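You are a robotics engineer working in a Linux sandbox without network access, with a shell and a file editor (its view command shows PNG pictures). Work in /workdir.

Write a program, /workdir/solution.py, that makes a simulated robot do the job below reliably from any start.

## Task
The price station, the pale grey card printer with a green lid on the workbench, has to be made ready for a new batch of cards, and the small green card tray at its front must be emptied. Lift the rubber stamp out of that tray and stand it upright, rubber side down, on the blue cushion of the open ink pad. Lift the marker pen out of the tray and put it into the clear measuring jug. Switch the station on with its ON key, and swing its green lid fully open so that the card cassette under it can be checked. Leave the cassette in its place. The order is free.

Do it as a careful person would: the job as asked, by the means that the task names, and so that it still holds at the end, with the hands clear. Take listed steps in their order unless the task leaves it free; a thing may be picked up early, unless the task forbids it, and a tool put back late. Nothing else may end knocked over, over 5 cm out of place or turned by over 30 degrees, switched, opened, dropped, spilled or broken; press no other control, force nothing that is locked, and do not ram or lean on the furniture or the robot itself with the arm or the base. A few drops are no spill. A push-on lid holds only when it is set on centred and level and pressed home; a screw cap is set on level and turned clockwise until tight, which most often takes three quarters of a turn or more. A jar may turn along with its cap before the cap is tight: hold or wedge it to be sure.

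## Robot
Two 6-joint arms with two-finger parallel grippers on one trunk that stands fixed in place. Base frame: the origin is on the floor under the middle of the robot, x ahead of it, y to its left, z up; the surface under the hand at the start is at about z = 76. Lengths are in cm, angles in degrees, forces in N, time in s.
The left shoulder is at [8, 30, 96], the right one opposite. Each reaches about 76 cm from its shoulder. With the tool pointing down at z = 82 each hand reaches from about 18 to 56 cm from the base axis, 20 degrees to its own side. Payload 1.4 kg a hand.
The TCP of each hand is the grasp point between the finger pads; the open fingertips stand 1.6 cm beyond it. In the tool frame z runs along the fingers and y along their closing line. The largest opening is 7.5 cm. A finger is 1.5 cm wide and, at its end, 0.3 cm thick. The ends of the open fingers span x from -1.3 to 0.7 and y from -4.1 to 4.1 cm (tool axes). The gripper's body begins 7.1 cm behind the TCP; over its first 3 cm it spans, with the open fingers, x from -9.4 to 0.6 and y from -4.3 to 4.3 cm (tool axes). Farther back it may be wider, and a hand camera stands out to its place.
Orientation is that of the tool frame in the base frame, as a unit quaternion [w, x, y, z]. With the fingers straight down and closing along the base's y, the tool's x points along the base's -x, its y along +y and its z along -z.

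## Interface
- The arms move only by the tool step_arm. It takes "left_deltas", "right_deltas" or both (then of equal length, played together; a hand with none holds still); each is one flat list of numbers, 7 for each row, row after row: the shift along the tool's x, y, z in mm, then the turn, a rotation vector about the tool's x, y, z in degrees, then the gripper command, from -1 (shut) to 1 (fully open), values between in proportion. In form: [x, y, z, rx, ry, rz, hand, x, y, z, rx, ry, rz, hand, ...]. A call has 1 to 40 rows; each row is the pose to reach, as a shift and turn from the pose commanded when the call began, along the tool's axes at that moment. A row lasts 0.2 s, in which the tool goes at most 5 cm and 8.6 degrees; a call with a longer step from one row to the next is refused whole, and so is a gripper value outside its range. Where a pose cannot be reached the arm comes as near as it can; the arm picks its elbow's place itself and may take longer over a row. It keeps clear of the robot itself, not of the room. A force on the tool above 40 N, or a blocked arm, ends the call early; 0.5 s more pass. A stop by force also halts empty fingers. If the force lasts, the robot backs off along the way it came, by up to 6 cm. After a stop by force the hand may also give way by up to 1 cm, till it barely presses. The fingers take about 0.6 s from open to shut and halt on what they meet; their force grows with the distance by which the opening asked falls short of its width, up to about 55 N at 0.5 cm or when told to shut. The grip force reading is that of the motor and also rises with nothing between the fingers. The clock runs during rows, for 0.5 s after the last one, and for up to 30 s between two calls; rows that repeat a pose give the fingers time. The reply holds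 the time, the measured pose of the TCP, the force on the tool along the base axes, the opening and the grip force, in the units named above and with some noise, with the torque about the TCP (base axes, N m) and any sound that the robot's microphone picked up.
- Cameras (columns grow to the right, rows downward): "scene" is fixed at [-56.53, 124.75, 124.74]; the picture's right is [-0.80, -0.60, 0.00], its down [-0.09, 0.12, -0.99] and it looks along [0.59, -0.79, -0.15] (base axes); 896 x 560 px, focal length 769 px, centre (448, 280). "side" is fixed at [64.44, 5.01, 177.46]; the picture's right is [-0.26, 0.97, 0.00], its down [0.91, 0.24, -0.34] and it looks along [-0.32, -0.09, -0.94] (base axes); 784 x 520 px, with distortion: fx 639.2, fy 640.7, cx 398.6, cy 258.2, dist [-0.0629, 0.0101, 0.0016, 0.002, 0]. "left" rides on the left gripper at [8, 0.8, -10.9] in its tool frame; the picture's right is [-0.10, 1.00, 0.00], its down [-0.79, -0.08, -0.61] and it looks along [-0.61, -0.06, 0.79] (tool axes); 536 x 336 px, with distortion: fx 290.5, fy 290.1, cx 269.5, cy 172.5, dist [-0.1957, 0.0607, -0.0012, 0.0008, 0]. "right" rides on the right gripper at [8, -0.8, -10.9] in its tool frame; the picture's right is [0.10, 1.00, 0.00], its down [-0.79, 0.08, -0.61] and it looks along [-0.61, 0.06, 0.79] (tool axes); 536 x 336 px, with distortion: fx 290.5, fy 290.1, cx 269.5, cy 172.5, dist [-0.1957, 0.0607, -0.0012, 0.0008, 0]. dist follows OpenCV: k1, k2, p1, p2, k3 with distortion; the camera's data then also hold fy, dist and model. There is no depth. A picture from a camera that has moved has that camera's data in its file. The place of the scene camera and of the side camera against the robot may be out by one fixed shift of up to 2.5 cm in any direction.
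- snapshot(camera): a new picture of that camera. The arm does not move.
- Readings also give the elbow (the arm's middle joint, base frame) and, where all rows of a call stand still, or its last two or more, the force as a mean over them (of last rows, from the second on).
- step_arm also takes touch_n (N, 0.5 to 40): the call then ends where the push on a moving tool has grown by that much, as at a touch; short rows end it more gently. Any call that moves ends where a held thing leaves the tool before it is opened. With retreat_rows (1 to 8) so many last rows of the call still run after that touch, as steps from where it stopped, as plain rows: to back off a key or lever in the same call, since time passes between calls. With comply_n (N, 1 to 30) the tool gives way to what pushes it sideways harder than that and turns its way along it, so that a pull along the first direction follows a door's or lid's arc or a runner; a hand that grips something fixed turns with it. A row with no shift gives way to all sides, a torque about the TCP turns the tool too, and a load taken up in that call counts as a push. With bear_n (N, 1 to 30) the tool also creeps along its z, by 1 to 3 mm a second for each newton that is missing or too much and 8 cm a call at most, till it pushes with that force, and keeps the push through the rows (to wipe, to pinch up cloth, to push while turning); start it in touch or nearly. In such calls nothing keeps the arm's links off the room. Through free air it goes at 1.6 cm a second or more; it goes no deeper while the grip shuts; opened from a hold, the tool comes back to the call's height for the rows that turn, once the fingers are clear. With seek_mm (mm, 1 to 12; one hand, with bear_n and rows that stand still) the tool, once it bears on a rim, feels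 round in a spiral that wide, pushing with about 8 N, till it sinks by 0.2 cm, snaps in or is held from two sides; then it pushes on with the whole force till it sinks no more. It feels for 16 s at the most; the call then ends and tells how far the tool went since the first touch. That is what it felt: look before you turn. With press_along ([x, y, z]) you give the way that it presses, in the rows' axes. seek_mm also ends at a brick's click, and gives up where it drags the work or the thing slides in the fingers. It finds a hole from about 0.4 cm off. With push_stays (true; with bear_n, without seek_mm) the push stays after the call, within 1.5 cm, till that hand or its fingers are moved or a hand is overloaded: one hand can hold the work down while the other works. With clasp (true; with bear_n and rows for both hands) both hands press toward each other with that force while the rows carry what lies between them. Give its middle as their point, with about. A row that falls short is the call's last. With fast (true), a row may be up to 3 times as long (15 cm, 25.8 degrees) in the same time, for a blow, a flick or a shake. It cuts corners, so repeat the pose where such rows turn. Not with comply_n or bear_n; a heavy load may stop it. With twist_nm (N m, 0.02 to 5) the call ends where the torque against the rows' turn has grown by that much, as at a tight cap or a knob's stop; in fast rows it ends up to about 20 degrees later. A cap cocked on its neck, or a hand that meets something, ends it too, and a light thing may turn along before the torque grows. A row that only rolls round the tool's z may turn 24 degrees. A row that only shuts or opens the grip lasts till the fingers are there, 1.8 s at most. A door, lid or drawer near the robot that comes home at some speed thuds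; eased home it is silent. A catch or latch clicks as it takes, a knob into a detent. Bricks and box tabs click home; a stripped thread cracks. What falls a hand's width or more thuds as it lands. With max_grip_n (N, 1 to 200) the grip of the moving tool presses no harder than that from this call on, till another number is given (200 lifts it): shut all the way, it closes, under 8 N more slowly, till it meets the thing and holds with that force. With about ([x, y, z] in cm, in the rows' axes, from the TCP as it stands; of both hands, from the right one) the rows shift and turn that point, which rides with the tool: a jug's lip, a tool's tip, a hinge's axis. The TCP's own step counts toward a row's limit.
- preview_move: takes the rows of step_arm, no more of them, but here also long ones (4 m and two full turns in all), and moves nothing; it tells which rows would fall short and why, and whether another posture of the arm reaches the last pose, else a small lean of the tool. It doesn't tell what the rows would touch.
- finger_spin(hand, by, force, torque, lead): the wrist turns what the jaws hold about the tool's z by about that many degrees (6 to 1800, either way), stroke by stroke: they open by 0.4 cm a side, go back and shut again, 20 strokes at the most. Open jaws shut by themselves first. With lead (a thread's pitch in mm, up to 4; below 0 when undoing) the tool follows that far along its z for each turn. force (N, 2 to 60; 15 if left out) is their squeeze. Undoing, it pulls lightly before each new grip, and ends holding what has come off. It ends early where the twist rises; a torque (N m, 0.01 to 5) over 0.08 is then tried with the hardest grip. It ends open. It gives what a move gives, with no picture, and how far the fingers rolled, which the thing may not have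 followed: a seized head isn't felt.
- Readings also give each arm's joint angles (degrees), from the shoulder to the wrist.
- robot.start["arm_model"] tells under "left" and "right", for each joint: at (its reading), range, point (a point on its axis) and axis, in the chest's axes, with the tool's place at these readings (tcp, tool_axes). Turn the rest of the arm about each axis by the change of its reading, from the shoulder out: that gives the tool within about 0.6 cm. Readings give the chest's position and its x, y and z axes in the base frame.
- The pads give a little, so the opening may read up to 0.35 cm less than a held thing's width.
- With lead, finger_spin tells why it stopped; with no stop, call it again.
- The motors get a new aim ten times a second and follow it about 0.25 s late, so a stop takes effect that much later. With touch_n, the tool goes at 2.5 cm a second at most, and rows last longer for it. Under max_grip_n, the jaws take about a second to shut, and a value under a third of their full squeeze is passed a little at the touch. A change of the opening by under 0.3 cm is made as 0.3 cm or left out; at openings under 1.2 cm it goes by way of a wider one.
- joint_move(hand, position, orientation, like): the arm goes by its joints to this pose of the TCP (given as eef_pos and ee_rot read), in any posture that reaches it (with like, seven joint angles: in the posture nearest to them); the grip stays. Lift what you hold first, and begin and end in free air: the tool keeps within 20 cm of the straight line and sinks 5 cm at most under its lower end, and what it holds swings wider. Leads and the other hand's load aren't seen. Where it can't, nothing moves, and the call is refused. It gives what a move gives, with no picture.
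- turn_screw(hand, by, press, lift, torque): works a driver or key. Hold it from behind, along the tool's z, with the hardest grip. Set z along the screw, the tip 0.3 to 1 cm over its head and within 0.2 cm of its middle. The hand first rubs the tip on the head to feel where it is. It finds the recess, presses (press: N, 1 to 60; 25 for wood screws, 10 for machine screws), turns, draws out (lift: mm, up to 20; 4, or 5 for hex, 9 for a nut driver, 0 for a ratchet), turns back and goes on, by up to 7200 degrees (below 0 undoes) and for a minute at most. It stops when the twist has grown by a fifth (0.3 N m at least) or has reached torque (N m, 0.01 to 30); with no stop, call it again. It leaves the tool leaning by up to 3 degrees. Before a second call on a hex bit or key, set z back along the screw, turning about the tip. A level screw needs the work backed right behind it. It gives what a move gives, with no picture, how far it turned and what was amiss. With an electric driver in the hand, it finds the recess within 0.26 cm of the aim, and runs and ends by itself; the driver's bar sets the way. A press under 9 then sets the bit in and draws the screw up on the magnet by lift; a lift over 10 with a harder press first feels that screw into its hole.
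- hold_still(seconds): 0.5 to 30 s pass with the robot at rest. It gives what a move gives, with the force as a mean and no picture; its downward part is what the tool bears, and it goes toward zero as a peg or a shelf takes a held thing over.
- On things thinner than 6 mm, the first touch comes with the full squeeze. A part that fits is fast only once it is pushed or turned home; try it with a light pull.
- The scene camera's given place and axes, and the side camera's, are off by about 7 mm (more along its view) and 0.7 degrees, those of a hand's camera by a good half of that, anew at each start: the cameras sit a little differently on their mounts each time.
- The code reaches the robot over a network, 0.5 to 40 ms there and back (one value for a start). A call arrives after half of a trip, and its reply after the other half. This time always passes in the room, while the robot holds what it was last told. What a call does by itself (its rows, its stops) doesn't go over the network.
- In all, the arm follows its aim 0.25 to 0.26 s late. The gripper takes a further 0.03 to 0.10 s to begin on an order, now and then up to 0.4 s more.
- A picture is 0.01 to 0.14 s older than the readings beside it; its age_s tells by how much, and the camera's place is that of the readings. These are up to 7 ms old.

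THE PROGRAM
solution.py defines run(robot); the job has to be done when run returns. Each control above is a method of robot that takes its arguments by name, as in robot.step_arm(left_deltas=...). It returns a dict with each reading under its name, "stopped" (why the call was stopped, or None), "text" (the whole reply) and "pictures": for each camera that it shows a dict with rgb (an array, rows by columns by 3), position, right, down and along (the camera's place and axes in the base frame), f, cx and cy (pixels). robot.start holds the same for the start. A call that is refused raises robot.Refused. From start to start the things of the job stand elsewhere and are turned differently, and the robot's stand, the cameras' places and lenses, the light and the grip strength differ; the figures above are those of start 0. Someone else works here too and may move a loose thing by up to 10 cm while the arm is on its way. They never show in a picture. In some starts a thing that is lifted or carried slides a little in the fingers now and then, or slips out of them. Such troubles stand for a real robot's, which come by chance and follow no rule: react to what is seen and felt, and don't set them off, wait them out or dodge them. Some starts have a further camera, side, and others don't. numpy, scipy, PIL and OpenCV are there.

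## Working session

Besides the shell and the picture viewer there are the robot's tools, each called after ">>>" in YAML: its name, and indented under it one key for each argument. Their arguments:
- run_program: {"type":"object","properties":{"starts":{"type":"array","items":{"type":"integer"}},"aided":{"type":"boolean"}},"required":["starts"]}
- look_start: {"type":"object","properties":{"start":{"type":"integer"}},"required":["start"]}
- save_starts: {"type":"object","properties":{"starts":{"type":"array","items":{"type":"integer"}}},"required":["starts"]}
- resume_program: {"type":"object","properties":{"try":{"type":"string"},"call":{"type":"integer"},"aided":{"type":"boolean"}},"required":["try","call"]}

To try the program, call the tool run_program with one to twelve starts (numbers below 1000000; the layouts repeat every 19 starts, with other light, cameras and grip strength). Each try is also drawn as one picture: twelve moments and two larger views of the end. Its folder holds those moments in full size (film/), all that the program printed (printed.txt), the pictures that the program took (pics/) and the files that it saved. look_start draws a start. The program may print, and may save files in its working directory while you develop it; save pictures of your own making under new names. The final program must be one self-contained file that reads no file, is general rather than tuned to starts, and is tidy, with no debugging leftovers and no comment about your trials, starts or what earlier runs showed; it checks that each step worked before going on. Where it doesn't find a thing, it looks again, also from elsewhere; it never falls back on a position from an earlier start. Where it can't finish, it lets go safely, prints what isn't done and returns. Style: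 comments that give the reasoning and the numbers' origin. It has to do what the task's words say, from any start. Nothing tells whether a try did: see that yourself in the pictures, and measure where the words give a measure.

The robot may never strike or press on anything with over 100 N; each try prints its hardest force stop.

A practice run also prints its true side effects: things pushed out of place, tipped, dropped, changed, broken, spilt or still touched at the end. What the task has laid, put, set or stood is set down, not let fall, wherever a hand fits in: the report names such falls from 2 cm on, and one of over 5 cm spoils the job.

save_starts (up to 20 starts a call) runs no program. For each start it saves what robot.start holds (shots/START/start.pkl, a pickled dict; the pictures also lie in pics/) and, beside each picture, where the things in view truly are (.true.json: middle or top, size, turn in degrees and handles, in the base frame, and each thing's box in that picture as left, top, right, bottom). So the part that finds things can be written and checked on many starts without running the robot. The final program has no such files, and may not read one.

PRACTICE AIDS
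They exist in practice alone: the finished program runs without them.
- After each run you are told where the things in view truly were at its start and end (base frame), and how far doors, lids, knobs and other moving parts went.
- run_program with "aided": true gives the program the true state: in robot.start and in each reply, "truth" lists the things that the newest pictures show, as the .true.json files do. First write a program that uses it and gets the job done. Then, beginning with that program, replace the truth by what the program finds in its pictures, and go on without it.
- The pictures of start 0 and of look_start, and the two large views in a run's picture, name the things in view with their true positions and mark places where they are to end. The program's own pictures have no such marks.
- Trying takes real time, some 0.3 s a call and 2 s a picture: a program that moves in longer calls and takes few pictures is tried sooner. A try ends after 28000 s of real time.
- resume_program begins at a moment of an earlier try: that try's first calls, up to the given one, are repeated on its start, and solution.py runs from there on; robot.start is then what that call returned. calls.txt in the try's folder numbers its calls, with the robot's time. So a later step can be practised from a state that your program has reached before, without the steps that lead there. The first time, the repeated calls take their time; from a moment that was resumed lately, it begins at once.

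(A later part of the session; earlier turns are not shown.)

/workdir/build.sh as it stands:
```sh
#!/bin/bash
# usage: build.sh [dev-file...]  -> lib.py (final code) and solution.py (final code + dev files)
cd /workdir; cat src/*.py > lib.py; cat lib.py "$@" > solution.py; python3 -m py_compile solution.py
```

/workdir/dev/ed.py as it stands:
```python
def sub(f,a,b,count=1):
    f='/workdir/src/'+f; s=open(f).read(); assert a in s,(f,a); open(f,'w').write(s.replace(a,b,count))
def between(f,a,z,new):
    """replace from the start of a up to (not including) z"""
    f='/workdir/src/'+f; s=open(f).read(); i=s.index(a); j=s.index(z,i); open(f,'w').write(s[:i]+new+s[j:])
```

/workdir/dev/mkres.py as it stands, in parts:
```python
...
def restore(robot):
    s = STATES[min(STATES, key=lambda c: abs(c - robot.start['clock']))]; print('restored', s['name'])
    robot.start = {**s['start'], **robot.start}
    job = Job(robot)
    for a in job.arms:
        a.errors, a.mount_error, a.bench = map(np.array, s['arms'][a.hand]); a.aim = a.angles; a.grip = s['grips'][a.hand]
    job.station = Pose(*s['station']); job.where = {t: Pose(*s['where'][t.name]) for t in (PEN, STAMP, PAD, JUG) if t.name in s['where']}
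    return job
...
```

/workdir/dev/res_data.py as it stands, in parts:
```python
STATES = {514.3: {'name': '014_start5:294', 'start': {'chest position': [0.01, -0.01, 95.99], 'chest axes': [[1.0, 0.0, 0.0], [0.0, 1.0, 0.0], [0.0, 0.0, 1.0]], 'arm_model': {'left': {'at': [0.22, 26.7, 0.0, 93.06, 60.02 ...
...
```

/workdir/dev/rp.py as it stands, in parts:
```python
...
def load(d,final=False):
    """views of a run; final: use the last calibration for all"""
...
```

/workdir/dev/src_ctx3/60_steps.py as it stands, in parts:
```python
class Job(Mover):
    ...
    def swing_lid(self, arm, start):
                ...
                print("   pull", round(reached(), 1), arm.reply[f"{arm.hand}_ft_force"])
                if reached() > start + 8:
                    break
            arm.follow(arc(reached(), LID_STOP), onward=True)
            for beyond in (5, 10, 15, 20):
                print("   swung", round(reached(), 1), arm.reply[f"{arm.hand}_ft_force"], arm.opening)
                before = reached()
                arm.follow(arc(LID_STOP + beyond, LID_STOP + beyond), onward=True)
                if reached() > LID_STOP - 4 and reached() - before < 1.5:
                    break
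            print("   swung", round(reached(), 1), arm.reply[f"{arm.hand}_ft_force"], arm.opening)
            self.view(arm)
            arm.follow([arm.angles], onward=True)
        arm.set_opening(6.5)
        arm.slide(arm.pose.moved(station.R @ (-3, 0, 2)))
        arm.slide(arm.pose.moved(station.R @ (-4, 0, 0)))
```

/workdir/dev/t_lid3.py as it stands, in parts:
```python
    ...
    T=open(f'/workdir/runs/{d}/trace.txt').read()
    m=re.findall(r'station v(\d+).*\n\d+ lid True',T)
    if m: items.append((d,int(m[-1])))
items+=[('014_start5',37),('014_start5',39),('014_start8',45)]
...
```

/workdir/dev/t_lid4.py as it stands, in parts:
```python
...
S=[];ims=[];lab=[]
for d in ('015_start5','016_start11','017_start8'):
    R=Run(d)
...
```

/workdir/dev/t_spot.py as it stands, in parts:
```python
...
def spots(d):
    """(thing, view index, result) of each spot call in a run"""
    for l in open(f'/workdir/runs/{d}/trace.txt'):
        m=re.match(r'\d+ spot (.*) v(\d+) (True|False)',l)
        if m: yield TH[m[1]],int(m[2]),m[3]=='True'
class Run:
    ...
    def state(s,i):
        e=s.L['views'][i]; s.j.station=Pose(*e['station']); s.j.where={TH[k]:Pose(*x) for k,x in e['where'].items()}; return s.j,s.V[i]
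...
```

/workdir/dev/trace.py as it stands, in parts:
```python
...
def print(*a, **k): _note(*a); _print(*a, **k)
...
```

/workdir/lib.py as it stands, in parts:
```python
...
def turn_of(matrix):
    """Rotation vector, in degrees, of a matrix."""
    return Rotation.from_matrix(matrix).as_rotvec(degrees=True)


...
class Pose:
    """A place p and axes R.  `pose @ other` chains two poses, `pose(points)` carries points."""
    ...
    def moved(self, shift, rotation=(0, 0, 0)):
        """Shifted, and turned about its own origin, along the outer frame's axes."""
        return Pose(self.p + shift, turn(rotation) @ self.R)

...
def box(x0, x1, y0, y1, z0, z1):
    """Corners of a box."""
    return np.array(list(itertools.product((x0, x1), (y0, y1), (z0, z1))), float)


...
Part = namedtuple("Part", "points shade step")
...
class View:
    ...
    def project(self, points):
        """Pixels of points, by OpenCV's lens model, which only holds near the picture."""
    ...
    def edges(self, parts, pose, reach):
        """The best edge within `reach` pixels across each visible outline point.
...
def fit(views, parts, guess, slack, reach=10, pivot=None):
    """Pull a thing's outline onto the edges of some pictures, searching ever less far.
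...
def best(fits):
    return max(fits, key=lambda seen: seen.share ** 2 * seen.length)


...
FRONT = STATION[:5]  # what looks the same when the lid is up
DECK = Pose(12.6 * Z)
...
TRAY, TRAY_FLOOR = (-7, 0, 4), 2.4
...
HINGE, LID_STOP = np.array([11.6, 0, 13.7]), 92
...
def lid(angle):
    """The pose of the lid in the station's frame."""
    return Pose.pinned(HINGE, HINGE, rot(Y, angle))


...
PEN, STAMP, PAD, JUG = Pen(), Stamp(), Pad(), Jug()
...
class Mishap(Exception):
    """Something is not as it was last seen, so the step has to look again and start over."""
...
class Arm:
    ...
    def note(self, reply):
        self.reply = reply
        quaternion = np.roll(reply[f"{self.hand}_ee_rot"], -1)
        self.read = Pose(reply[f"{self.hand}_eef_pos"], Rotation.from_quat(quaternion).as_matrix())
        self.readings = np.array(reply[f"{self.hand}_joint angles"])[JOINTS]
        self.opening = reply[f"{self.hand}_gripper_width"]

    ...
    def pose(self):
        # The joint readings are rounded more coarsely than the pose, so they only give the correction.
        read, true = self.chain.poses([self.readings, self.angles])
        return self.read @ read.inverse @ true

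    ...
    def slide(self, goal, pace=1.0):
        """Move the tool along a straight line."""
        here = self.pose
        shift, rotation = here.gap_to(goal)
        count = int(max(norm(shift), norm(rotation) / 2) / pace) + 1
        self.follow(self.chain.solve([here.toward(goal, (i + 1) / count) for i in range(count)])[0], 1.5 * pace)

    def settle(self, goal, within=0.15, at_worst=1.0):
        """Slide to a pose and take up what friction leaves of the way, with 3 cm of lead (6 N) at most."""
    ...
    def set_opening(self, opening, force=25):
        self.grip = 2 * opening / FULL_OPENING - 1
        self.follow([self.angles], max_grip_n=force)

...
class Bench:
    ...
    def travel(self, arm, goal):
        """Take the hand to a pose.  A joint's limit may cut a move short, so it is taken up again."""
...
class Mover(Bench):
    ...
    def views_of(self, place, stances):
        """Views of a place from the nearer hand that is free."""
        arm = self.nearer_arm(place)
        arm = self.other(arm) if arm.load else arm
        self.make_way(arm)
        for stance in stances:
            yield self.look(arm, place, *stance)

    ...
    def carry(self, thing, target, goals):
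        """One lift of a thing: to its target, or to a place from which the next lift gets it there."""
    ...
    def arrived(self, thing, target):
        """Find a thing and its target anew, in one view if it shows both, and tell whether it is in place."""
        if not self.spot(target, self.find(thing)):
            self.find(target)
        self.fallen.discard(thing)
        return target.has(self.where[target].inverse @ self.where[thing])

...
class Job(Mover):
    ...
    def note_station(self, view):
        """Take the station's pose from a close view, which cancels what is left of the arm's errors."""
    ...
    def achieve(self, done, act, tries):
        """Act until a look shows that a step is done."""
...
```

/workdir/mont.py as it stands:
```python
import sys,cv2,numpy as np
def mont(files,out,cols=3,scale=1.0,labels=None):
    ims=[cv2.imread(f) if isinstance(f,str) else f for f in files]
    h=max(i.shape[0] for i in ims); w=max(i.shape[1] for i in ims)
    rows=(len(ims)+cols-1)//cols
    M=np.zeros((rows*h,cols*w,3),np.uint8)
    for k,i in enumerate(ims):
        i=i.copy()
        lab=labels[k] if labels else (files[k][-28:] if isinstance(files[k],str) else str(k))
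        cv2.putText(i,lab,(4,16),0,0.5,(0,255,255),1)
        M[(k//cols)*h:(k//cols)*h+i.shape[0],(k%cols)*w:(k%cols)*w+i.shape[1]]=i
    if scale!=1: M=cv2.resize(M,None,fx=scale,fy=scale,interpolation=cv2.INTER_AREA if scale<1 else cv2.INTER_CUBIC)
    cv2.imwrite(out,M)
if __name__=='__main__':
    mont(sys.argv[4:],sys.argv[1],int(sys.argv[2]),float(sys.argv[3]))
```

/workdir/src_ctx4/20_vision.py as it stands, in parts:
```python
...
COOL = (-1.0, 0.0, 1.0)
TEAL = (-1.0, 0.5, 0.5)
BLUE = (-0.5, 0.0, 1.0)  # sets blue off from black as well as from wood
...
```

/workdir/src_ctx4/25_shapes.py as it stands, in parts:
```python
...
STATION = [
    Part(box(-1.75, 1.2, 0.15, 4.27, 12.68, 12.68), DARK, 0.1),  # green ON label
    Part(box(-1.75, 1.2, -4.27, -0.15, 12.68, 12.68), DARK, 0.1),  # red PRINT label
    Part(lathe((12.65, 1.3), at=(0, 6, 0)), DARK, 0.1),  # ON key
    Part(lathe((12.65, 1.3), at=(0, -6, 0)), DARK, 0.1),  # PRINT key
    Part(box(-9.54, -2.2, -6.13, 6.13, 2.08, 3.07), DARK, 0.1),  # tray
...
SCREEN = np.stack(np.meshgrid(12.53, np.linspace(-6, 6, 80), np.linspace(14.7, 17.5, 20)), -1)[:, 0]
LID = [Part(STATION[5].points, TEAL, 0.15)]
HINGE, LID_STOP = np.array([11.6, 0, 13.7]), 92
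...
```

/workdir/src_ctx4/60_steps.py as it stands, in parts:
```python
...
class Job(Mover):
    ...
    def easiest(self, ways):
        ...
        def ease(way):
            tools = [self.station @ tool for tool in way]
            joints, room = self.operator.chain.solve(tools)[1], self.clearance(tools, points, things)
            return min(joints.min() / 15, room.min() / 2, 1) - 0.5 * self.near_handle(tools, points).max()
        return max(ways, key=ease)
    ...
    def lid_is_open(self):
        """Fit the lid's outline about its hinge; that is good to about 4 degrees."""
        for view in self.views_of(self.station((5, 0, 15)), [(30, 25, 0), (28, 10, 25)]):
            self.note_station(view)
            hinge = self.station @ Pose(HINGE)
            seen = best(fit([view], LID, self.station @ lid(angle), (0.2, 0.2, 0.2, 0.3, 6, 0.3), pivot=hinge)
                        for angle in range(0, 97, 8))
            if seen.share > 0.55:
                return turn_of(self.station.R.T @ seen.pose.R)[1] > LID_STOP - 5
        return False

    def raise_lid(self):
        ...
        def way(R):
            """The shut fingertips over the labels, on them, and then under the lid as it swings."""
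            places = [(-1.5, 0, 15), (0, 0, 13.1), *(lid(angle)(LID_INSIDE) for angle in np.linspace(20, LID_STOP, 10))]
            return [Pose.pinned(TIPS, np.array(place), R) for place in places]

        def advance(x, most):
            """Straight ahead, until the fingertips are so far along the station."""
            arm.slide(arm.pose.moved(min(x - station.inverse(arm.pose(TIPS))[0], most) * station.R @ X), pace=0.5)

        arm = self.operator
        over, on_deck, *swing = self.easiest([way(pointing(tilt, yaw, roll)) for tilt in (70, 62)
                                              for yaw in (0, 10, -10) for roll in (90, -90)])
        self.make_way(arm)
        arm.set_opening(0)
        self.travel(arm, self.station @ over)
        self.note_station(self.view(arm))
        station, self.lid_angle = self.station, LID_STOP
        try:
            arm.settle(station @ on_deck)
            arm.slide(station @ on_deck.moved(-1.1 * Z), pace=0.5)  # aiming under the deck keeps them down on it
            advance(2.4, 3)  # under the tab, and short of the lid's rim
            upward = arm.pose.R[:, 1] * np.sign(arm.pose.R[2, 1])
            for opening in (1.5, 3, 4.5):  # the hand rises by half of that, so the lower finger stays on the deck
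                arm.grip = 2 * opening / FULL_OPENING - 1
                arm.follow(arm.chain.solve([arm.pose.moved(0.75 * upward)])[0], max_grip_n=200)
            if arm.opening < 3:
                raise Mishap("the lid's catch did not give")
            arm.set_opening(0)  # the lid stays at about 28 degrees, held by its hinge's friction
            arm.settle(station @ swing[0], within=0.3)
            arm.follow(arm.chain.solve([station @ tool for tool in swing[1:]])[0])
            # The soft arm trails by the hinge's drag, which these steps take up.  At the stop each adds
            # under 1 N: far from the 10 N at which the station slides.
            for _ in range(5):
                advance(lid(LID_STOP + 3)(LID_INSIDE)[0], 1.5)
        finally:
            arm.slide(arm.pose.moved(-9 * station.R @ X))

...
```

View /workdir/v/a.png

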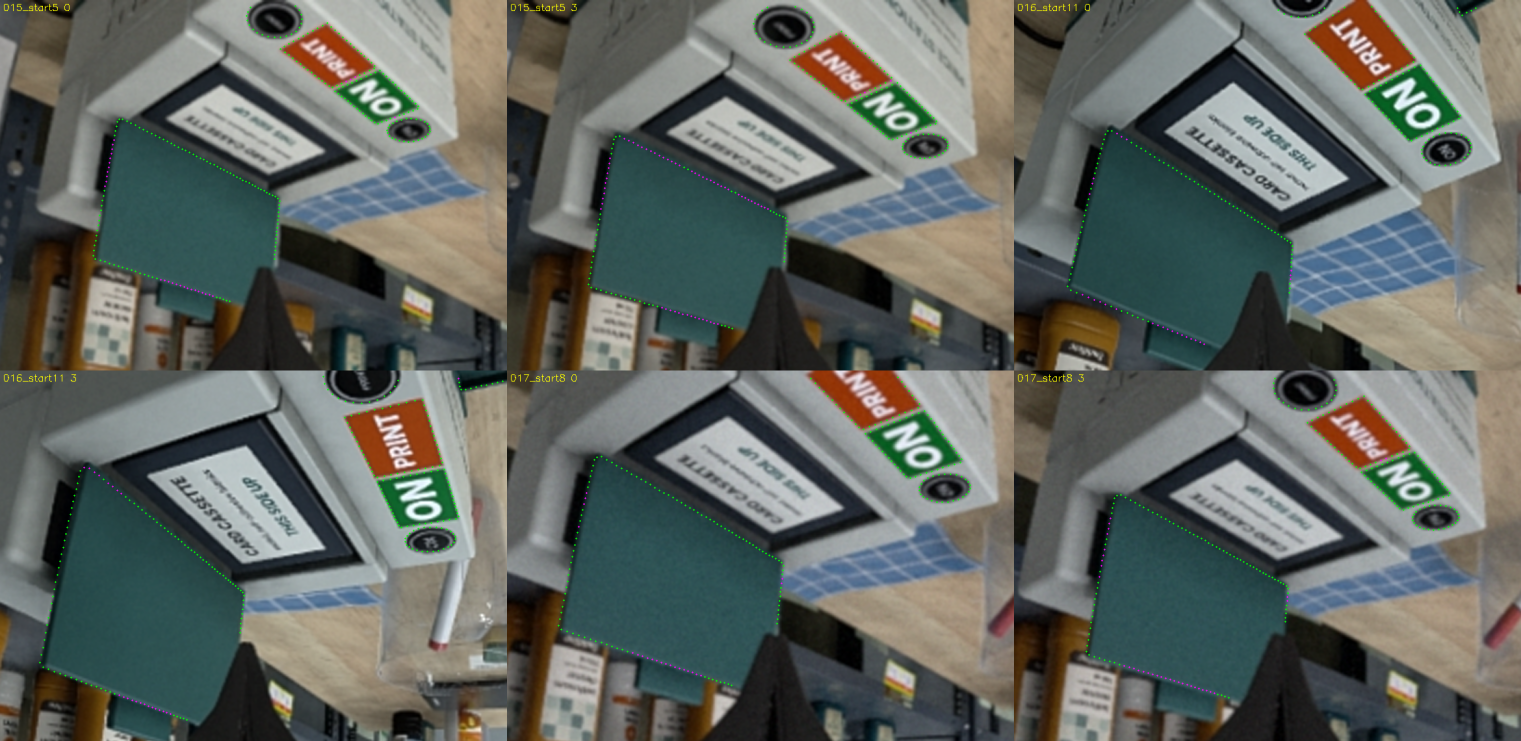

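```bash
cd /workdir/dev && cat > t_lid5.py <<'E'
from t_spot import *
import os
items=[(d,i) for d in ('015_start5','016_start11','017_start8') for i in range(5)]
for d in sorted(os.listdir('/workdir/runs')):
    if d[:3] in('013','014'):
        m=re.findall(r'station v(\d+).*\n\d+ lid True',open(f'/workdir/runs/{d}/trace.txt').read())
        if m: items.append((d,int(m[-1])))
S=[];C={}
for d,i in items:
    R=C.get(d) or C.setdefault(d,Run(d)); j,v=R.state(i); j.lid_angle=92
    s=fit([v],FRONT,j.station,(0.7,0.7,0.7,1,1,1.5),pivot=j.station@DECK); j.note_station(v); S.append((j.station,s.pose,v))
SH=(-.7,1,-.3)
def parts(p): return [Part(box(p[0],p[1],-p[2],p[2],p[3],p[4]),SH,.1)]
for mode in (0,1):
    p=np.array([2.88,11.5,6.9,13.45,13.85])
    for it in range(5):
        E=[]
        for s in S:
            st,v=s[mode],s[2]; P,px,n,ok=v.edges(parts(p),st@lid(92),4); lo=np.array([p[0],-p[2],p[3]]); hi=np.array([p[1],p[2],p[4]]); E.append((st@lid(92),v,((P-lo)/(hi-lo))[ok],px[ok],n[ok]))
        def miss(q):
            lo=np.array([q[0],-q[2],q[3]]); hi=np.array([q[1],q[2],q[4]])
            return np.concatenate([((v.project(T(lo+U*(hi-lo)))-px)*n).sum(1) for T,v,U,px,n in E])
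        r=least_squares(miss,p,loss='cauchy',f_scale=.7); p=r.x
    print(mode,p,np.median(abs(r.fun)))
    for slack in((0.2,0.2,0.2,0.3,6,0.3),(0.1,0.1,0.1,0.3,6,0.3)):
        F=[best(fit([s[2]],parts(p),s[mode]@lid(an),slack,pivot=s[mode]@Pose(HINGE)) for an in range(72,97,8)) for s in S]
        a=np.array([turn_of(s[mode].R.T@f.pose.R)[1] for s,f in zip(S,F)]); print(a[:15].round(1).reshape(3,5),a[15:].round(1),a.std(),np.mean([f.share for f in F]))
E
python3 t_lid5.py
```

```text
0 [ 2.76 11.85  7.01 13.63 13.6 ] 0.37574864416587733
[[90.5 90.5 91.3 91.6 91.2]
 [92.3 91.9 92.  91.9 92.2]
 [91.3 90.3 92.2 90.7 91.8]] [92.4 91.5 89.9 92.5 92.4 89.6 93.2 92.1 90.6 92.4 89.5 92.4] 0.9582736775789833 0.8683848302161465
[[90.4 90.5 91.6 91.6 91.5]
 [92.4 91.8 91.8 91.8 92.1]
 [91.5 90.2 92.1 91.  90. ]] [92.6 91.5 89.9 92.4 92.5 89.8 93.3 92.  90.7 92.2 91.1 92.6] 0.9154084066120953 0.8685642882059581
1 [ 2.77 11.84  7.01 13.64 13.64] 0.4013531583235007
[[90.4 90.6 91.9 91.9 92. ]
 [92.9 92.3 92.2 92.5 92.7]
 [92.1 90.7 92.4 91.5 92.6]] [93.1 91.9 90.  93.  92.9 89.9 93.  93.  90.7 93.1 91.1 93. ] 0.9931110697491141 0.8696600004618901
[[91.1 90.8 91.6 92.  92.2]
 [92.8 92.2 92.2 92.6 92.7]
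 [92.  90.8 92.4 91.7 90.1]] [93.2 91.9 90.1 93.  93.1 90.1 92.6 92.8 91.  92.8 91.3 93. ] 0.9511029975540273 0.8647399750477118
```

```bash
cd /workdir/dev && python3 - <<'E'
from ed import *
sub('25_shapes.py','LID = [Part(STATION[5].points, TEAL, 0.15)]','LID = [Part(box(2.76, 11.85, -7, 7, 13.6, 13.62), GREEN, 0.1)]  # its inside, which shows when it is up')
sub('20_vision.py','TEAL = (-1.0, 0.5, 0.5)','GREEN = (-0.7, 1.0, -0.3)')
sub('60_steps.py','''that is good to about 4 degrees."""
        for view in self.views_of(self.station((5, 0, 15)), [(30, 25, 0), (28, 10, 25)]):''','''that is good to about 2 degrees."""
        for view in self.views_of(self.station((5, 0, 15)), [(30, 25, 0), (28, 20, -45)]):''')
sub('60_steps.py','LID_STOP - 5','LID_STOP - 4')
sub('60_steps.py','''            """The shut fingertips over the labels, on them, and then under the lid as it swings."""
            places = [(-1.5, 0, 15), (0, 0, 13.1), *(lid''','''            """The shut fingertips before the labels, just over them, over the rim, and under the lid as it swings."""
            places = [(-1.5, 0, 15), (0, 0, 13.6), (1.8, 0, 15.3), *(lid''')
sub('60_steps.py','over, on_deck, *swing =','before, over_deck, over_rim, *swing =')
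sub('60_steps.py','''        self.travel(arm, self.station @ over)
        self.note_station(self.view(arm))''','''        self.travel(arm, self.station @ before)
        self.note_station(self.view(arm))''')
sub('60_steps.py','''            arm.settle(station @ on_deck)
            arm.slide(station @ on_deck.moved(-1.1 * Z), pace=0.5)''','''            arm.settle(station @ over_deck, within=0.25)
            arm.slide(station @ over_deck.moved(-1.8 * Z), pace=0.5)''')
sub('60_steps.py','''            arm.settle(station @ swing[0], within=0.3)
''','''            arm.settle(station @ over_rim, within=0.5)
            arm.settle(station @ swing[0], within=0.3)
''')
E
python3 t_v.py 014_start5:30,31,32,33,34 014_start9:30; python3 - <<'E'
import pickle
L=pickle.load(open('/workdir/runs/014_start5/log.pkl','rb'))
for n,k,kw,r in L['calls']:
    if n in(164,187): print(r['text'][:900]); import numpy as np; print(np.array(kw['right_deltas']).reshape(-1,7).round(1))
E
```

```text
clock: 333.1
left_eef_pos: [24.3, 54.2, 103.14]
left_ee_rot: [0.213, -0.457, 0.86, 0.084]
left_ft_force: [-1.3, -2.6, -2.4]
left_wrist_torque: [0.03, -0.06, -0.01]
left_gripper_width: 4.49
left_finger_force: 0.1
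left_joint angles: [-54.4, -7.1, 0.0, 100.9, 59.8, 87.8, 2.1]
left_elbow: [5.3, 28.98, 122.19]
right_eef_pos: [60.91, -11.34, 92.85]
right_ee_rot: [0.279, -0.129, 0.952, 0.015]
right_ft_force: [6.6, 2.7, 2.7]
right_wrist_torque: [-0.01, 0.04, 0.01]
right_gripper_width: 0.0
right_finger_force: 36.5
right_joint angles: [19.9, 57.6, 0.0, 34.0, 56.3, 94.8, 3.1]
right_elbow: [28.8, -21.69, 110.22]
right joints allow a turn about the tool's z of: [110.0, -120.0]
chest position: [0.01, -0.01, 95.99]
chest axes: [[1.0, 0.0, 0.0], [0.0, 1.0, 0.0], [0.0, 0.0, 1.0]]
heard: click
[[ 1.3  0.1  2.2 -0.   0.   0.  -1. ]
 [ 2.7  0.3  4.5 -0.   0.   0.  -1. ]
 [ 4.1  0.4  6.7 -0.   0.   0.  -1. ]
 [ 5.6  0.5  8.9 -0.   0.   0.  -1. ]
 [ 7.1  0.6 11.  -0.   0.   0.1 -1. ]
 [ 8.7  0.8 13.2 -0.   0.   0.1 -1. ]
 [10.4  0.9 15.3 -0.   0.   0.1 -1. ]
 [12.1  1.  17.4 -0.   0.   0.1 -1. ]
 [13.8  1.1 19.5 -0.   0.   0.1 -1. ]
 [33.1  1.3 29.3  0.   3.7 -0.2 -1. ]
 [52.5  1.4 38.   0.1  7.4 -0.5 -1. ]
 [71.9  1.4 45.6  0.2 11.1 -0.8 -1. ]
 [71.9  1.4 45.6  0.2 11.1 -0.8 -1. ]
 [52.5  1.4 38.   0.1  7.4 -0.5 -1. ]
 [33.1  1.3 29.3  0.   3.7 -0.2 -1. ]
 [13.8  1.1 19.5 -0.   0.   0.1 -1. ]
 [ 5.4  0.5  7.  -0.   0.   0.1 -1. ]
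 [-1.6 -0.3 -6.1 -0.   0.   0.1 -1. ]
 [-1.6 -0.3 -6.1 -0.   0.   0.1 -1. ]]
clock: 362.9
left_eef_pos: [24.32, 54.24, 103.19]
left_ee_rot: [0.214, -0.456, 0.86, 0.084]
left_ft_force: [-0.7, -1.1, -1.2]
left_wrist_torque: [0.06, -0.06, 0.03]
left_gripper_width: 4.49
left_finger_force: 0.2
left_joint angles: [-54.4, -7.0, 0.0, 100.7, 59.9, 87.8, 2.1]
left_elbow: [5.3, 28.98, 122.19]
right_eef_pos: [60.53, -11.44, 91.9]
right_ee_rot: [0.258, -0.132, 0.957, 0.011]
right_ft_force: [13.2, 5.4, 1.6]
right_wrist_torque: [-0.04, 0.12, -0.01]
right_gripper_width: 0.0
right_finger_force: 37.1
right_joint angles: [19.9, 61.0, 0.0, 28.7, 60.6, 94.8, 2.9]
right_elbow: [29.6, -21.4, 108.79]
right joints allow a turn about the tool's z of: [110.0, -120.0]
chest position: [0.01, -0.01, 95.99]
chest axes: [[1.0, 0.0, 0.0], [0.0, 1.0, 0.0], [0.0, 0.0, 1.0]]
heard: click
[[ 1.3  0.1  2.5 -0.   0.1 -0.  -1. ]
 [ 2.7  0.3  4.9 -0.   0.1 -0.  -1. ]
 [ 4.1  0.4  7.4 -0.   0.2 -0.  -1. ]
 [ 5.5  0.6  9.8 -0.   0.2 -0.  -1. ]
 [ 6.9  0.7 12.3 -0.   0.3 -0.1 -1. ]
 [ 8.4  0.8 14.7 -0.1  0.3 -0.1 -1. ]
 [10.   0.9 17.1 -0.1  0.4 -0.1 -1. ]
 [11.5  1.1 19.5 -0.1  0.4 -0.1 -1. ]
 [37.4  1.2 32.3  0.   5.4 -0.5 -1. ]
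 [63.5  1.2 43.1  0.1 10.3 -0.9 -1. ]
 [89.6  1.1 51.9  0.2 15.3 -1.3 -1. ]
 [89.6  1.1 51.9  0.2 15.3 -1.3 -1. ]
 [63.5  1.2 43.1  0.1 10.3 -0.9 -1. ]
 [37.4  1.2 32.3  0.   5.4 -0.5 -1. ]
 [11.5  1.1 19.5 -0.1  0.4 -0.1 -1. ]
 [ 2.9  0.5  7.  -0.1  0.4 -0.1 -1. ]
 [-3.9 -0.3 -6.  -0.1  0.4 -0.1 -1. ]
 [-3.9 -0.3 -6.  -0.1  0.4 -0.1 -1. ]]
```

View /workdir/v/a.png

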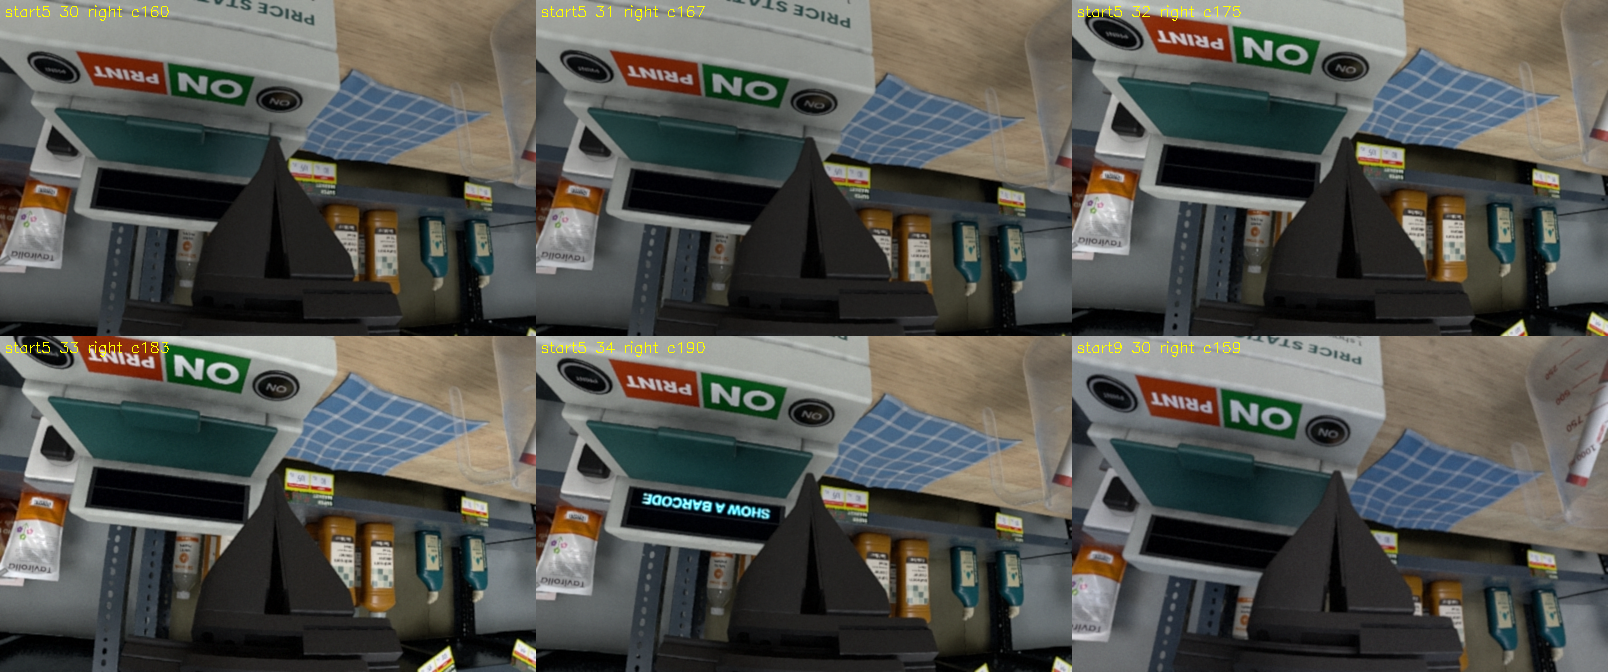

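```bash
cd /workdir/dev && cat > t_slip.py <<'E'
from rp import *
import os
for d in sorted(os.listdir('/workdir/runs')):
    if d[:3] not in sys.argv[1].split(','): continue
    L=pickle.load(open(f'/workdir/runs/{d}/log.pkl','rb')); b,V=load(d); C=L['calls']
    for i,(n,k,kw,r) in enumerate(C):
        for h in('left','right'):
            if h+'_deltas' in kw and 'max_grip_n' in kw and kw[h+'_deltas'][-1]==-1 and 1<r[h+'_gripper_width']<2.3:
                a=getattr(b,h); a.errors=L['errors'][h]; a.note(r); tip=a.pose((0.07,0,1.6))
                s=''
                for n2,k2,kw2,r2 in C[i+1:i+4]:
                    s+=' | %s w%.2f f%.0f %s'%(k2[:4],r2[h+'_gripper_width'],r2[h+'_finger_force'],'SLIP' if r2['stopped'] else '')
                    if r2['stopped']: a.note(r2); s+=' dz%.1f'%(a.pose((0.07,0,1.6))[2]-tip[2]); break
                print(d[1:],n,h[0],'tip',tip.round(1),'w%.2f f%.0f'%(r[h+'_gripper_width'],r[h+'_finger_force']),s)
E
python3 t_slip.py 012,013,014
```

```text
12_start0 66 r tip [43.  -8.6 78.8] w1.55 f27  | step w1.55 f27  | step w1.55 f27  | hold w1.55 f27 
12_start0 90 l tip [36.3 -5.4 76.7] w1.63 f20  | step w1.63 f21  | step w1.63 f20  | step w1.63 f20 
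12_start0 153 l tip [36.2 -5.6 76.6] w1.63 f21  | step w1.63 f21  | step w1.63 f21  | step w1.63 f21 
12_start1 63 r tip [43.4 -3.2 79. ] w1.60 f22  | step w1.60 f22  | step w1.60 f22  | hold w1.60 f23 
12_start1 91 l tip [41.2  1.6 76.1] w1.96 f21  | step w1.96 f21  | step w1.94 f21  | step w1.94 f20 
12_start1 166 l tip [42.   0.8 76.1] w1.73 f22  | step w1.73 f22  | step w1.73 f22  | step w1.73 f22 
12_start2 70 r tip [42.2 -8.7 78.5] w1.61 f21  | step w1.61 f21  | step w1.61 f21  | hold w1.61 f20 
12_start2 96 l tip [42.6 -2.8 76.1] w1.95 f21  | step w1.95 f22  | step w1.95 f21  | hold w1.95 f21 
12_start3 66 r tip [43.1 -8.7 78.8] w1.61 f22  | step w1.61 f22  | step w1.61 f22  | hold w1.61 f23 
12_start3 92 l tip [41.5 -4.6 76.5] w1.95 f22  | step w1.95 f22  | step w1.95 f22  | hold w1.95 f22 
13_start3 69 r tip [43.  -8.6 78.7] w1.61 f22  | step w1.61 f22  | step w1.61 f22  | hold w1.61 f22 
13_start3 92 l tip [40.9 -4.8 76.4] w1.95 f22  | step w1.95 f22  | step w0.00 f0 SLIP dz7.3
13_start3 108 l tip [43.3 -2.9 76.4] w1.72 f22  | step w1.72 f22  | step w1.72 f22  | step w1.72 f22 
13_start4 70 r tip [43.3 -3.9 78.3] w1.60 f23  | step w1.60 f22  | step w1.60 f23  | hold w1.60 f22 
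13_start4 99 l tip [41.6  1.  76.6] w1.95 f23  | step w1.95 f23  | step w1.95 f24  | hold w1.95 f23 
13_start5 67 r tip [ 49.2 -13.   78.9] w1.58 f26  | step w1.58 f26  | step w1.58 f25  | hold w1.58 f25 
13_start5 94 l tip [41.9 -8.3 76.4] w1.58 f26  | step w1.58 f26  | step w1.58 f25  | step w1.58 f26 
13_start6 63 r tip [ 43.8 -13.8  78.7] w1.59 f22  | step w1.59 f23  | step w1.59 f23  | hold w1.59 f22 
13_start6 92 l tip [32.4 16.  76.6] w1.92 f21  | step w1.92 f22  | step w1.92 f21  | step w1.92 f21 
13_start7 66 r tip [42.4 -8.6 78.9] w1.60 f22  | step w0.00 f25 SLIP dz3.3
13_start7 131 r tip [40.4 -9.3 78.1] w1.57 f23  | step w1.57 f23  | step w1.57 f23  | hold w1.57 f23 
13_start7 158 l tip [42.3 -2.2 76. ] w1.95 f22  | step w1.95 f22  | step w1.95 f22  | hold w1.95 f22 
13_start8 68 r tip [48.2 -8.4 78.7] w1.58 f23  | step w0.00 f0 SLIP dz3.7
13_start8 360 r tip [45.9 -6.6 76.6] w1.65 f23  | step w1.65 f22  | step w1.65 f22  | hold w1.65 f22 
14_start10 63 r tip [ 43.7 -13.4  79. ] w1.60 f26  | step w1.60 f26  | step w0.00 f5 SLIP dz4.9
14_start10 82 l tip [ 39.4 -15.1  77.5] w1.60 f21  | step w1.60 f21  | step w0.07 f0 SLIP dz5.9
14_start10 103 l tip [ 39.2 -14.   77.2] w1.60 f26  | step w1.60 f26  | step w1.60 f26  | step w1.60 f26 
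14_start11 63 r tip [ 38.8 -13.3  78.8] w1.62 f21  | step w1.62 f20  | step w1.62 f21  | hold w1.62 f21 
14_start11 93 r tip [ 32.3 -17.9  76.7] w1.62 f21  | step w1.62 f21  | step w1.62 f21  | step w1.62 f21 
14_start5 66 r tip [ 49.  -13.   78.9] w1.58 f26  | step w1.58 f26  | step w1.58 f26  | hold w1.58 f26 
14_start5 91 l tip [41.9 -7.5 76.6] w1.58 f26  | step w1.58 f26  | step w1.58 f25  | step w1.58 f25 
14_start7 66 r tip [42.2 -8.8 78.8] w1.60 f23  | step w1.60 f23  | step w1.60 f22  | hold w1.60 f22 
14_start7 93 l tip [42.3 -2.4 76.1] w1.95 f23  | step w1.95 f22  | step w1.95 f23  | hold w1.95 f22 
14_start8 63 r tip [48.5 -8.5 78.6] w1.60 f23  | step w0.04 f0 SLIP dz3.1
14_start8 88 r tip [46.3 -8.9 77.3] w1.60 f22  | step w0.00 f21 SLIP dz3.6
14_start8 114 r tip [48.8 -9.5 77.8] w1.60 f22  | step w1.60 f23  | step w1.60 f23  | hold w1.60 f23 
14_start8 142 l tip [44.5 -5.1 76.4] w1.96 f22  | step w1.96 f21  | step w0.00 f0 SLIP dz5.2
14_start8 164 l tip [45.5 -4.5 76.4] w1.94 f21  | step w1.94 f20  | step w1.92 f23  | hold w1.92 f24 
14_start9 66 r tip [ 43.8 -13.7  78.7] w1.60 f21  | step w1.60 f21  | step w1.60 f21  | hold w1.60 f20 
14_start9 90 l tip [38.9 -7.4 76.6] w1.60 f24  | step w1.60 f24  | step w1.60 f24  | step w1.60 f24 
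```

```bash
cd /workdir/dev && python3 - <<'E'
from ed import *
sub('60_steps.py','return min(joints.min() / 15, room.min() / 2, 1)','return min(joints.min() / 30, room.min() / 2, 1)')
E
cd .. && ./build.sh dev/log.py dev/trace.py dev/swap.py && tail -5 solution.py
```

```text
# ---- experiment: stamp first, and only that
def _work(self):
    self.calibrate(); self.hints = {PEN: self.station(TRAY), STAMP: self.station(TRAY)}; self.find(PEN); self.find(JUG)
    self.achieve(lambda: self.arrived(STAMP, PAD), lambda: self.carry(STAMP, PAD, self.stamp_goals), 6); return {}
Job.work = _work
```

>>> run_program:
  starts: [8,10,3,7]

```text
start 8: the program ran to its end; ended at 160 s after 87 calls; force stops 0; side effects: none; picture: runs/018_start8/film.png
truly, at the start (base frame, cm): rubber stamp middle [54.0, -14.5, 82.3], turned 0.0 degrees; pad top [32.3, 19.6, 77.4], turned -136.0 degrees; marker pen middle [51.0, -8.8, 79.3], turned 0.0 degrees; measuring jug middle [64.0, 23.5, 83.2], turned 87.0 degrees; price station power key middle [60.2, -6.0, 88.6], slid to -0.0 (shut 0.0, open 0.2); price station lid middle [67.0, -12.0, 89.7], turned to -0.0 degrees (shut 0.0, open 92.0); ink pad middle [34.8, 17.0, 76.8], turned -136.0 degrees; price station print key middle [60.2, -18.0, 88.6], slid to -0.0 (shut 0.0, open 0.2); sponge middle [57.0, 43.0, 77.6]; returns card middle [60.0, 55.0, 76.0], turned -5.0 degrees; price station middle [64.3, -11.9, 85.2], turned -90.0 degrees; kitchen scale tare button middle [55.4, 65.5, 77.9], slid to -0.0 (shut 0.0, open 0.2); price station plug middle [82.8, -27.5, 84.8], turned -90.0 degrees; price station cord middle [80.7, -23.1, 77.5]
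truly, at the end (base frame, cm): rubber stamp middle [32.4, 19.9, 81.3], turned 44.0 degrees; pad top [32.3, 19.6, 77.4], turned -136.0 degrees; marker pen middle [51.0, -8.8, 79.3], turned 0.0 degrees; measuring jug middle [64.0, 23.5, 83.2], turned 87.0 degrees; price station power key middle [60.2, -6.0, 88.6], slid to -0.0 (shut 0.0, open 0.2); price station lid middle [67.0, -12.0, 89.7], turned to -0.0 degrees (shut 0.0, open 92.0); kitchen scale tare button middle [55.4, 65.5, 77.9], slid to -0.0 (shut 0.0, open 0.2); sponge middle [57.0, 43.0, 77.6]
truly, parts that move: price station power key slides from 0 (shut) to 2 (open) mm: -0 at the start, -0 to -0 on the way, -0 at the end; price station lid turns from 0 (shut) to 92 (open) degrees: -0 at the start, -0 to -0 on the way, -0 at the end; price station print key slides from 0 (shut) to 2 (open) mm: -0 at the start, -0 to -0 on the way, -0 at the end; kitchen scale tare button slides from 0 (shut) to 2 (open) mm: -0 at the start, -0 to -0 on the way, -0 at the end; middle workbench drawer slides from 0 (shut) to 475 (open) mm: 0 at the start, 0 to 0 on the way, 0 at the end; right workbench drawer slides from 0 (shut) to 475 (open) mm: 0 at the start, 0 to 0 on the way, 0 at the end
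Done: the pen is in the jug, the stamp is on the ink pad, the station is on and its lid is open.
presses 0
calls 87 views 17 real s 183 cpu 13

start 10: the program ran to its end; ended at 149 s after 81 calls; force stops 0; side effects: none; picture: runs/018_start10/film.png
truly, at the start (base frame, cm): rubber stamp middle [49.0, -19.5, 82.3], turned 0.0 degrees; pad top [37.4, 19.5, 77.4], turned 98.0 degrees; marker pen middle [46.0, -13.8, 79.3], turned 0.0 degrees; measuring jug middle [53.8, 19.0, 83.2], turned -67.0 degrees; price station power key middle [55.2, -11.0, 88.6], slid to -0.0 (shut 0.0, open 0.2); price station lid middle [62.0, -17.0, 89.7], turned to -0.0 degrees (shut 0.0, open 92.0); ink pad middle [33.8, 19.0, 76.8], turned 98.0 degrees; price station print key middle [55.2, -23.0, 88.6], slid to -0.0 (shut 0.0, open 0.2); sponge middle [52.0, 38.0, 77.6]; price station middle [59.3, -16.9, 85.2], turned -90.0 degrees; returns card middle [55.0, 50.0, 76.0], turned -5.0 degrees; kitchen scale tare button middle [50.4, 60.5, 77.9], slid to -0.0 (shut 0.0, open 0.2); price station plug middle [77.8, -32.5, 84.8], turned -90.0 degrees; price station cord middle [75.7, -28.1, 77.5]; kitchen scale middle [59.0, 66.0, 76.9], turned -90.0 degrees
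truly, at the end (base frame, cm): rubber stamp middle [37.4, 20.3, 81.3], turned 97.0 degrees; pad top [37.4, 19.5, 77.4], turned 98.0 degrees; marker pen middle [46.0, -13.8, 79.3], turned 0.0 degrees; measuring jug middle [53.8, 19.0, 83.2], turned -67.0 degrees; price station power key middle [55.2, -11.0, 88.6], slid to -0.0 (shut 0.0, open 0.2); price station lid middle [62.0, -17.0, 89.7], turned to -0.0 degrees (shut 0.0, open 92.0); kitchen scale tare button middle [50.4, 60.5, 77.9], slid to -0.0 (shut 0.0, open 0.2); sponge middle [52.0, 38.0, 77.6]; returns card middle [55.0, 50.0, 76.0], turned -5.0 degrees; ink pad middle [33.8, 19.0, 76.8], turned 98.0 degrees
truly, parts that move: price station power key slides from 0 (shut) to 2 (open) mm: -0 at the start, -0 to -0 on the way, -0 at the end; price station lid turns from 0 (shut) to 92 (open) degrees: -0 at the start, -0 to -0 on the way, -0 at the end; price station print key slides from 0 (shut) to 2 (open) mm: -0 at the start, -0 to -0 on the way, -0 at the end; kitchen scale tare button slides from 0 (shut) to 2 (open) mm: -0 at the start, -0 to -0 on the way, -0 at the end; right workbench drawer slides from 0 (shut) to 475 (open) mm: 0 at the start, 0 to 0 on the way, 0 at the end
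Done: the pen is in the jug, the stamp is on the ink pad, the station is on and its lid is open.
presses 0
calls 81 views 15 real s 173 cpu 12

start 3: the program ran to its end; ended at 143 s after 79 calls; force stops 0; side effects: none; picture: runs/018_start3/film.png
truly, at the start (base frame, cm): rubber stamp middle [49.0, -14.5, 82.3], turned 0.0 degrees; pad top [30.8, -4.4, 77.4], turned 6.0 degrees; marker pen middle [46.0, -8.8, 79.3], turned 0.0 degrees; measuring jug middle [42.4, 22.4, 83.2], turned -11.0 degrees; price station power key middle [55.2, -6.0, 88.6], slid to -0.0 (shut 0.0, open 0.2); price station lid middle [62.0, -12.0, 89.7], turned to -0.0 degrees (shut 0.0, open 92.0); price station print key middle [55.2, -18.0, 88.6], slid to -0.0 (shut 0.0, open 0.2); sponge middle [52.0, 43.0, 77.6]; card cassette middle [63.0, -12.0, 87.5], turned -90.0 degrees; price station middle [59.3, -11.9, 85.2], turned -90.0 degrees; ink pad middle [30.4, -0.8, 76.8], turned 6.0 degrees; returns card middle [55.0, 55.0, 76.0], turned -5.0 degrees; price station plug middle [77.8, -27.5, 84.8], turned -90.0 degrees; kitchen scale tare button middle [50.4, 65.5, 77.9], slid to -0.0 (shut 0.0, open 0.2); price station cord middle [75.7, -23.1, 77.5]; cleaning cloth middle [78.9, 15.6, 76.1], its own corners [[66.4, 28.7, 76.1], [65.5, 5.0, 76.3], [89.8, 3.6, 76.1], [90.7, 27.3, 76.2]], 100% lying open
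truly, at the end (base frame, cm): rubber stamp middle [31.0, -4.1, 81.3], turned 6.0 degrees; pad top [30.8, -4.4, 77.4], turned 6.0 degrees; marker pen middle [46.0, -8.8, 79.3], turned 0.0 degrees; measuring jug middle [42.4, 22.4, 83.2], turned -11.0 degrees; price station power key middle [55.2, -6.0, 88.6], slid to -0.0 (shut 0.0, open 0.2); price station lid middle [62.0, -12.0, 89.7], turned to -0.0 degrees (shut 0.0, open 92.0); kitchen scale tare button middle [50.4, 65.5, 77.9], slid to -0.0 (shut 0.0, open 0.2); sponge middle [52.0, 43.0, 77.6]; returns card middle [55.0, 55.0, 76.0], turned -5.0 degrees
truly, parts that move: price station power key slides from 0 (shut) to 2 (open) mm: -0 at the start, -0 to -0 on the way, -0 at the end; price station lid turns from 0 (shut) to 92 (open) degrees: -0 at the start, -0 to -0 on the way, -0 at the end; price station print key slides from 0 (shut) to 2 (open) mm: -0 at the start, -0 to -0 on the way, -0 at the end; kitchen scale tare button slides from 0 (shut) to 2 (open) mm: -0 at the start, -0 to -0 on the way, -0 at the end
Done: the pen is in the jug, the stamp is on the ink pad, the station is on and its lid is open.
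presses 0
calls 79 views 15 real s 164 cpu 11

start 7: the program ran to its end; ended at 158 s after 85 calls; force stops 0; side effects: none; picture: runs/018_start7/film.png
truly, at the start (base frame, cm): rubber stamp middle [49.0, -14.5, 82.3], turned 0.0 degrees; pad top [33.0, 22.8, 77.4], turned 31.0 degrees; marker pen middle [46.0, -8.8, 79.3], turned 0.0 degrees; measuring jug middle [51.8, 30.5, 83.2], turned 6.0 degrees; price station power key middle [55.2, -6.0, 88.6], slid to -0.0 (shut 0.0, open 0.2); price station lid middle [62.0, -12.0, 89.7], turned to -0.0 degrees (shut 0.0, open 92.0); ink pad middle [31.1, 25.9, 76.8], turned 31.0 degrees; price station print key middle [55.2, -18.0, 88.6], slid to -0.0 (shut 0.0, open 0.2); sponge middle [52.0, 43.0, 77.6]; price station middle [59.3, -11.9, 85.2], turned -90.0 degrees; returns card middle [55.0, 55.0, 76.0], turned -5.0 degrees; price station plug middle [77.8, -27.5, 84.8], turned -90.0 degrees; price station cord middle [75.7, -23.1, 77.5]; kitchen scale tare button middle [50.4, 65.5, 77.9], slid to -0.0 (shut 0.0, open 0.2); cleaning cloth middle [78.9, 15.6, 76.1], its own corners [[66.4, 28.7, 76.1], [65.5, 5.0, 76.3], [89.8, 3.6, 76.1], [90.7, 27.3, 76.2]], 100% lying open
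truly, at the end (base frame, cm): rubber stamp middle [32.0, 23.8, 81.3], turned 41.0 degrees; pad top [33.0, 22.8, 77.4], turned 32.0 degrees; marker pen middle [46.0, -8.8, 79.3], turned 0.0 degrees; measuring jug middle [51.8, 30.5, 83.2], turned 6.0 degrees; price station power key middle [55.2, -6.0, 88.6], slid to -0.0 (shut 0.0, open 0.2); price station lid middle [62.0, -12.0, 89.7], turned to -0.0 degrees (shut 0.0, open 92.0); kitchen scale tare button middle [50.4, 65.5, 77.9], slid to -0.0 (shut 0.0, open 0.2); sponge middle [52.0, 43.0, 77.6]; ink pad middle [31.1, 25.9, 76.8], turned 32.0 degrees; returns card middle [55.0, 55.0, 76.0], turned -5.0 degrees
truly, parts that move: price station power key slides from 0 (shut) to 2 (open) mm: -0 at the start, -0 to -0 on the way, -0 at the end; price station lid turns from 0 (shut) to 92 (open) degrees: -0 at the start, -0 to -0 on the way, -0 at the end; price station print key slides from 0 (shut) to 2 (open) mm: -0 at the start, -0 to -0 on the way, -0 at the end; kitchen scale tare button slides from 0 (shut) to 2 (open) mm: -0 at the start, -0 to -0 on the way, -0 at the end
Done: the pen is in the jug, the stamp is on the ink pad, the station is on and its lid is open.
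presses 0
calls 85 views 16 real s 183 cpu 13
```

```bash
cd /workdir/dev && grep -H "arrived marker pen True" ../runs/014_start*/trace.txt | awk -F: '!s[$1]++' && cat > x_drop.py <<'E'

# ---- experiment: let the stamp go during its first lift, then recover
SHIFTS = {'014_start5': (-4, 0, 0), '014_start7': (0, 0, 0), '014_start9': (-9, 3, 1), '014_start11': (-3, 2, 0), '014_start10': (-8, 10, 4), '014_start8': (-2.5, 0, 0)}
def _run(robot):
    job = restore(robot); job.hints = {PEN: job.station(TRAY), STAMP: job.station(TRAY)}
    name = STATES[min(STATES, key=lambda c: abs(c - robot.start['clock']))]['name'].split(':')[0]
    take = job.take
    def bad(thing, arm, grip):
        take(thing, arm, grip); job.take = take
        arm.slide(arm.pose.moved(np.array(SHIFTS[name])), pace=2); arm.set_opening(5); arm.slide(arm.pose.moved(5 * Z)); arm.set_opening(0); raise Mishap('let go on purpose')
    job.take = bad
    try: job.achieve(lambda: job.arrived(STAMP, PAD), lambda: job.carry(STAMP, PAD, job.stamp_goals), 6); print('stamp ok')
    except Unfinished as e: print('unfinished', e)
E
```

```text
../runs/014_start10/trace.txt:128 arrived marker pen True 0.3 -0.1 5.8
../runs/014_start11/trace.txt:129 arrived marker pen True -0.8 0.7 5.9
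../runs/014_start5/trace.txt:117 arrived marker pen True 1.4 0.1 6.3
../runs/014_start7/trace.txt:116 arrived marker pen True 0.5 -0.2 5.6
../runs/014_start8/trace.txt:187 arrived marker pen True 0.1 0.3 6.0
../runs/014_start9/trace.txt:115 arrived marker pen True -1.5 -0.3 6.1
```

```bash
cd /workdir/dev && python3 mkres.py 014_start10:128 014_start11:129 014_start5:117 014_start7:116 014_start8:187 014_start9:115 && cd .. && ./build.sh dev/log.py dev/trace.py dev/res_data.py dev/x_drop.py && grep -o "^STATES = {[0-9.]*\|, [0-9.]*: {'name': '[^']*'" dev/res_data.py
```

```text
STATES = {258.4
, 247.6: {'name': '014_start11:129'
, 224.2: {'name': '014_start5:117'
, 220.1: {'name': '014_start7:116'
, 382.1: {'name': '014_start8:187'
, 224.1: {'name': '014_start9:115'
```

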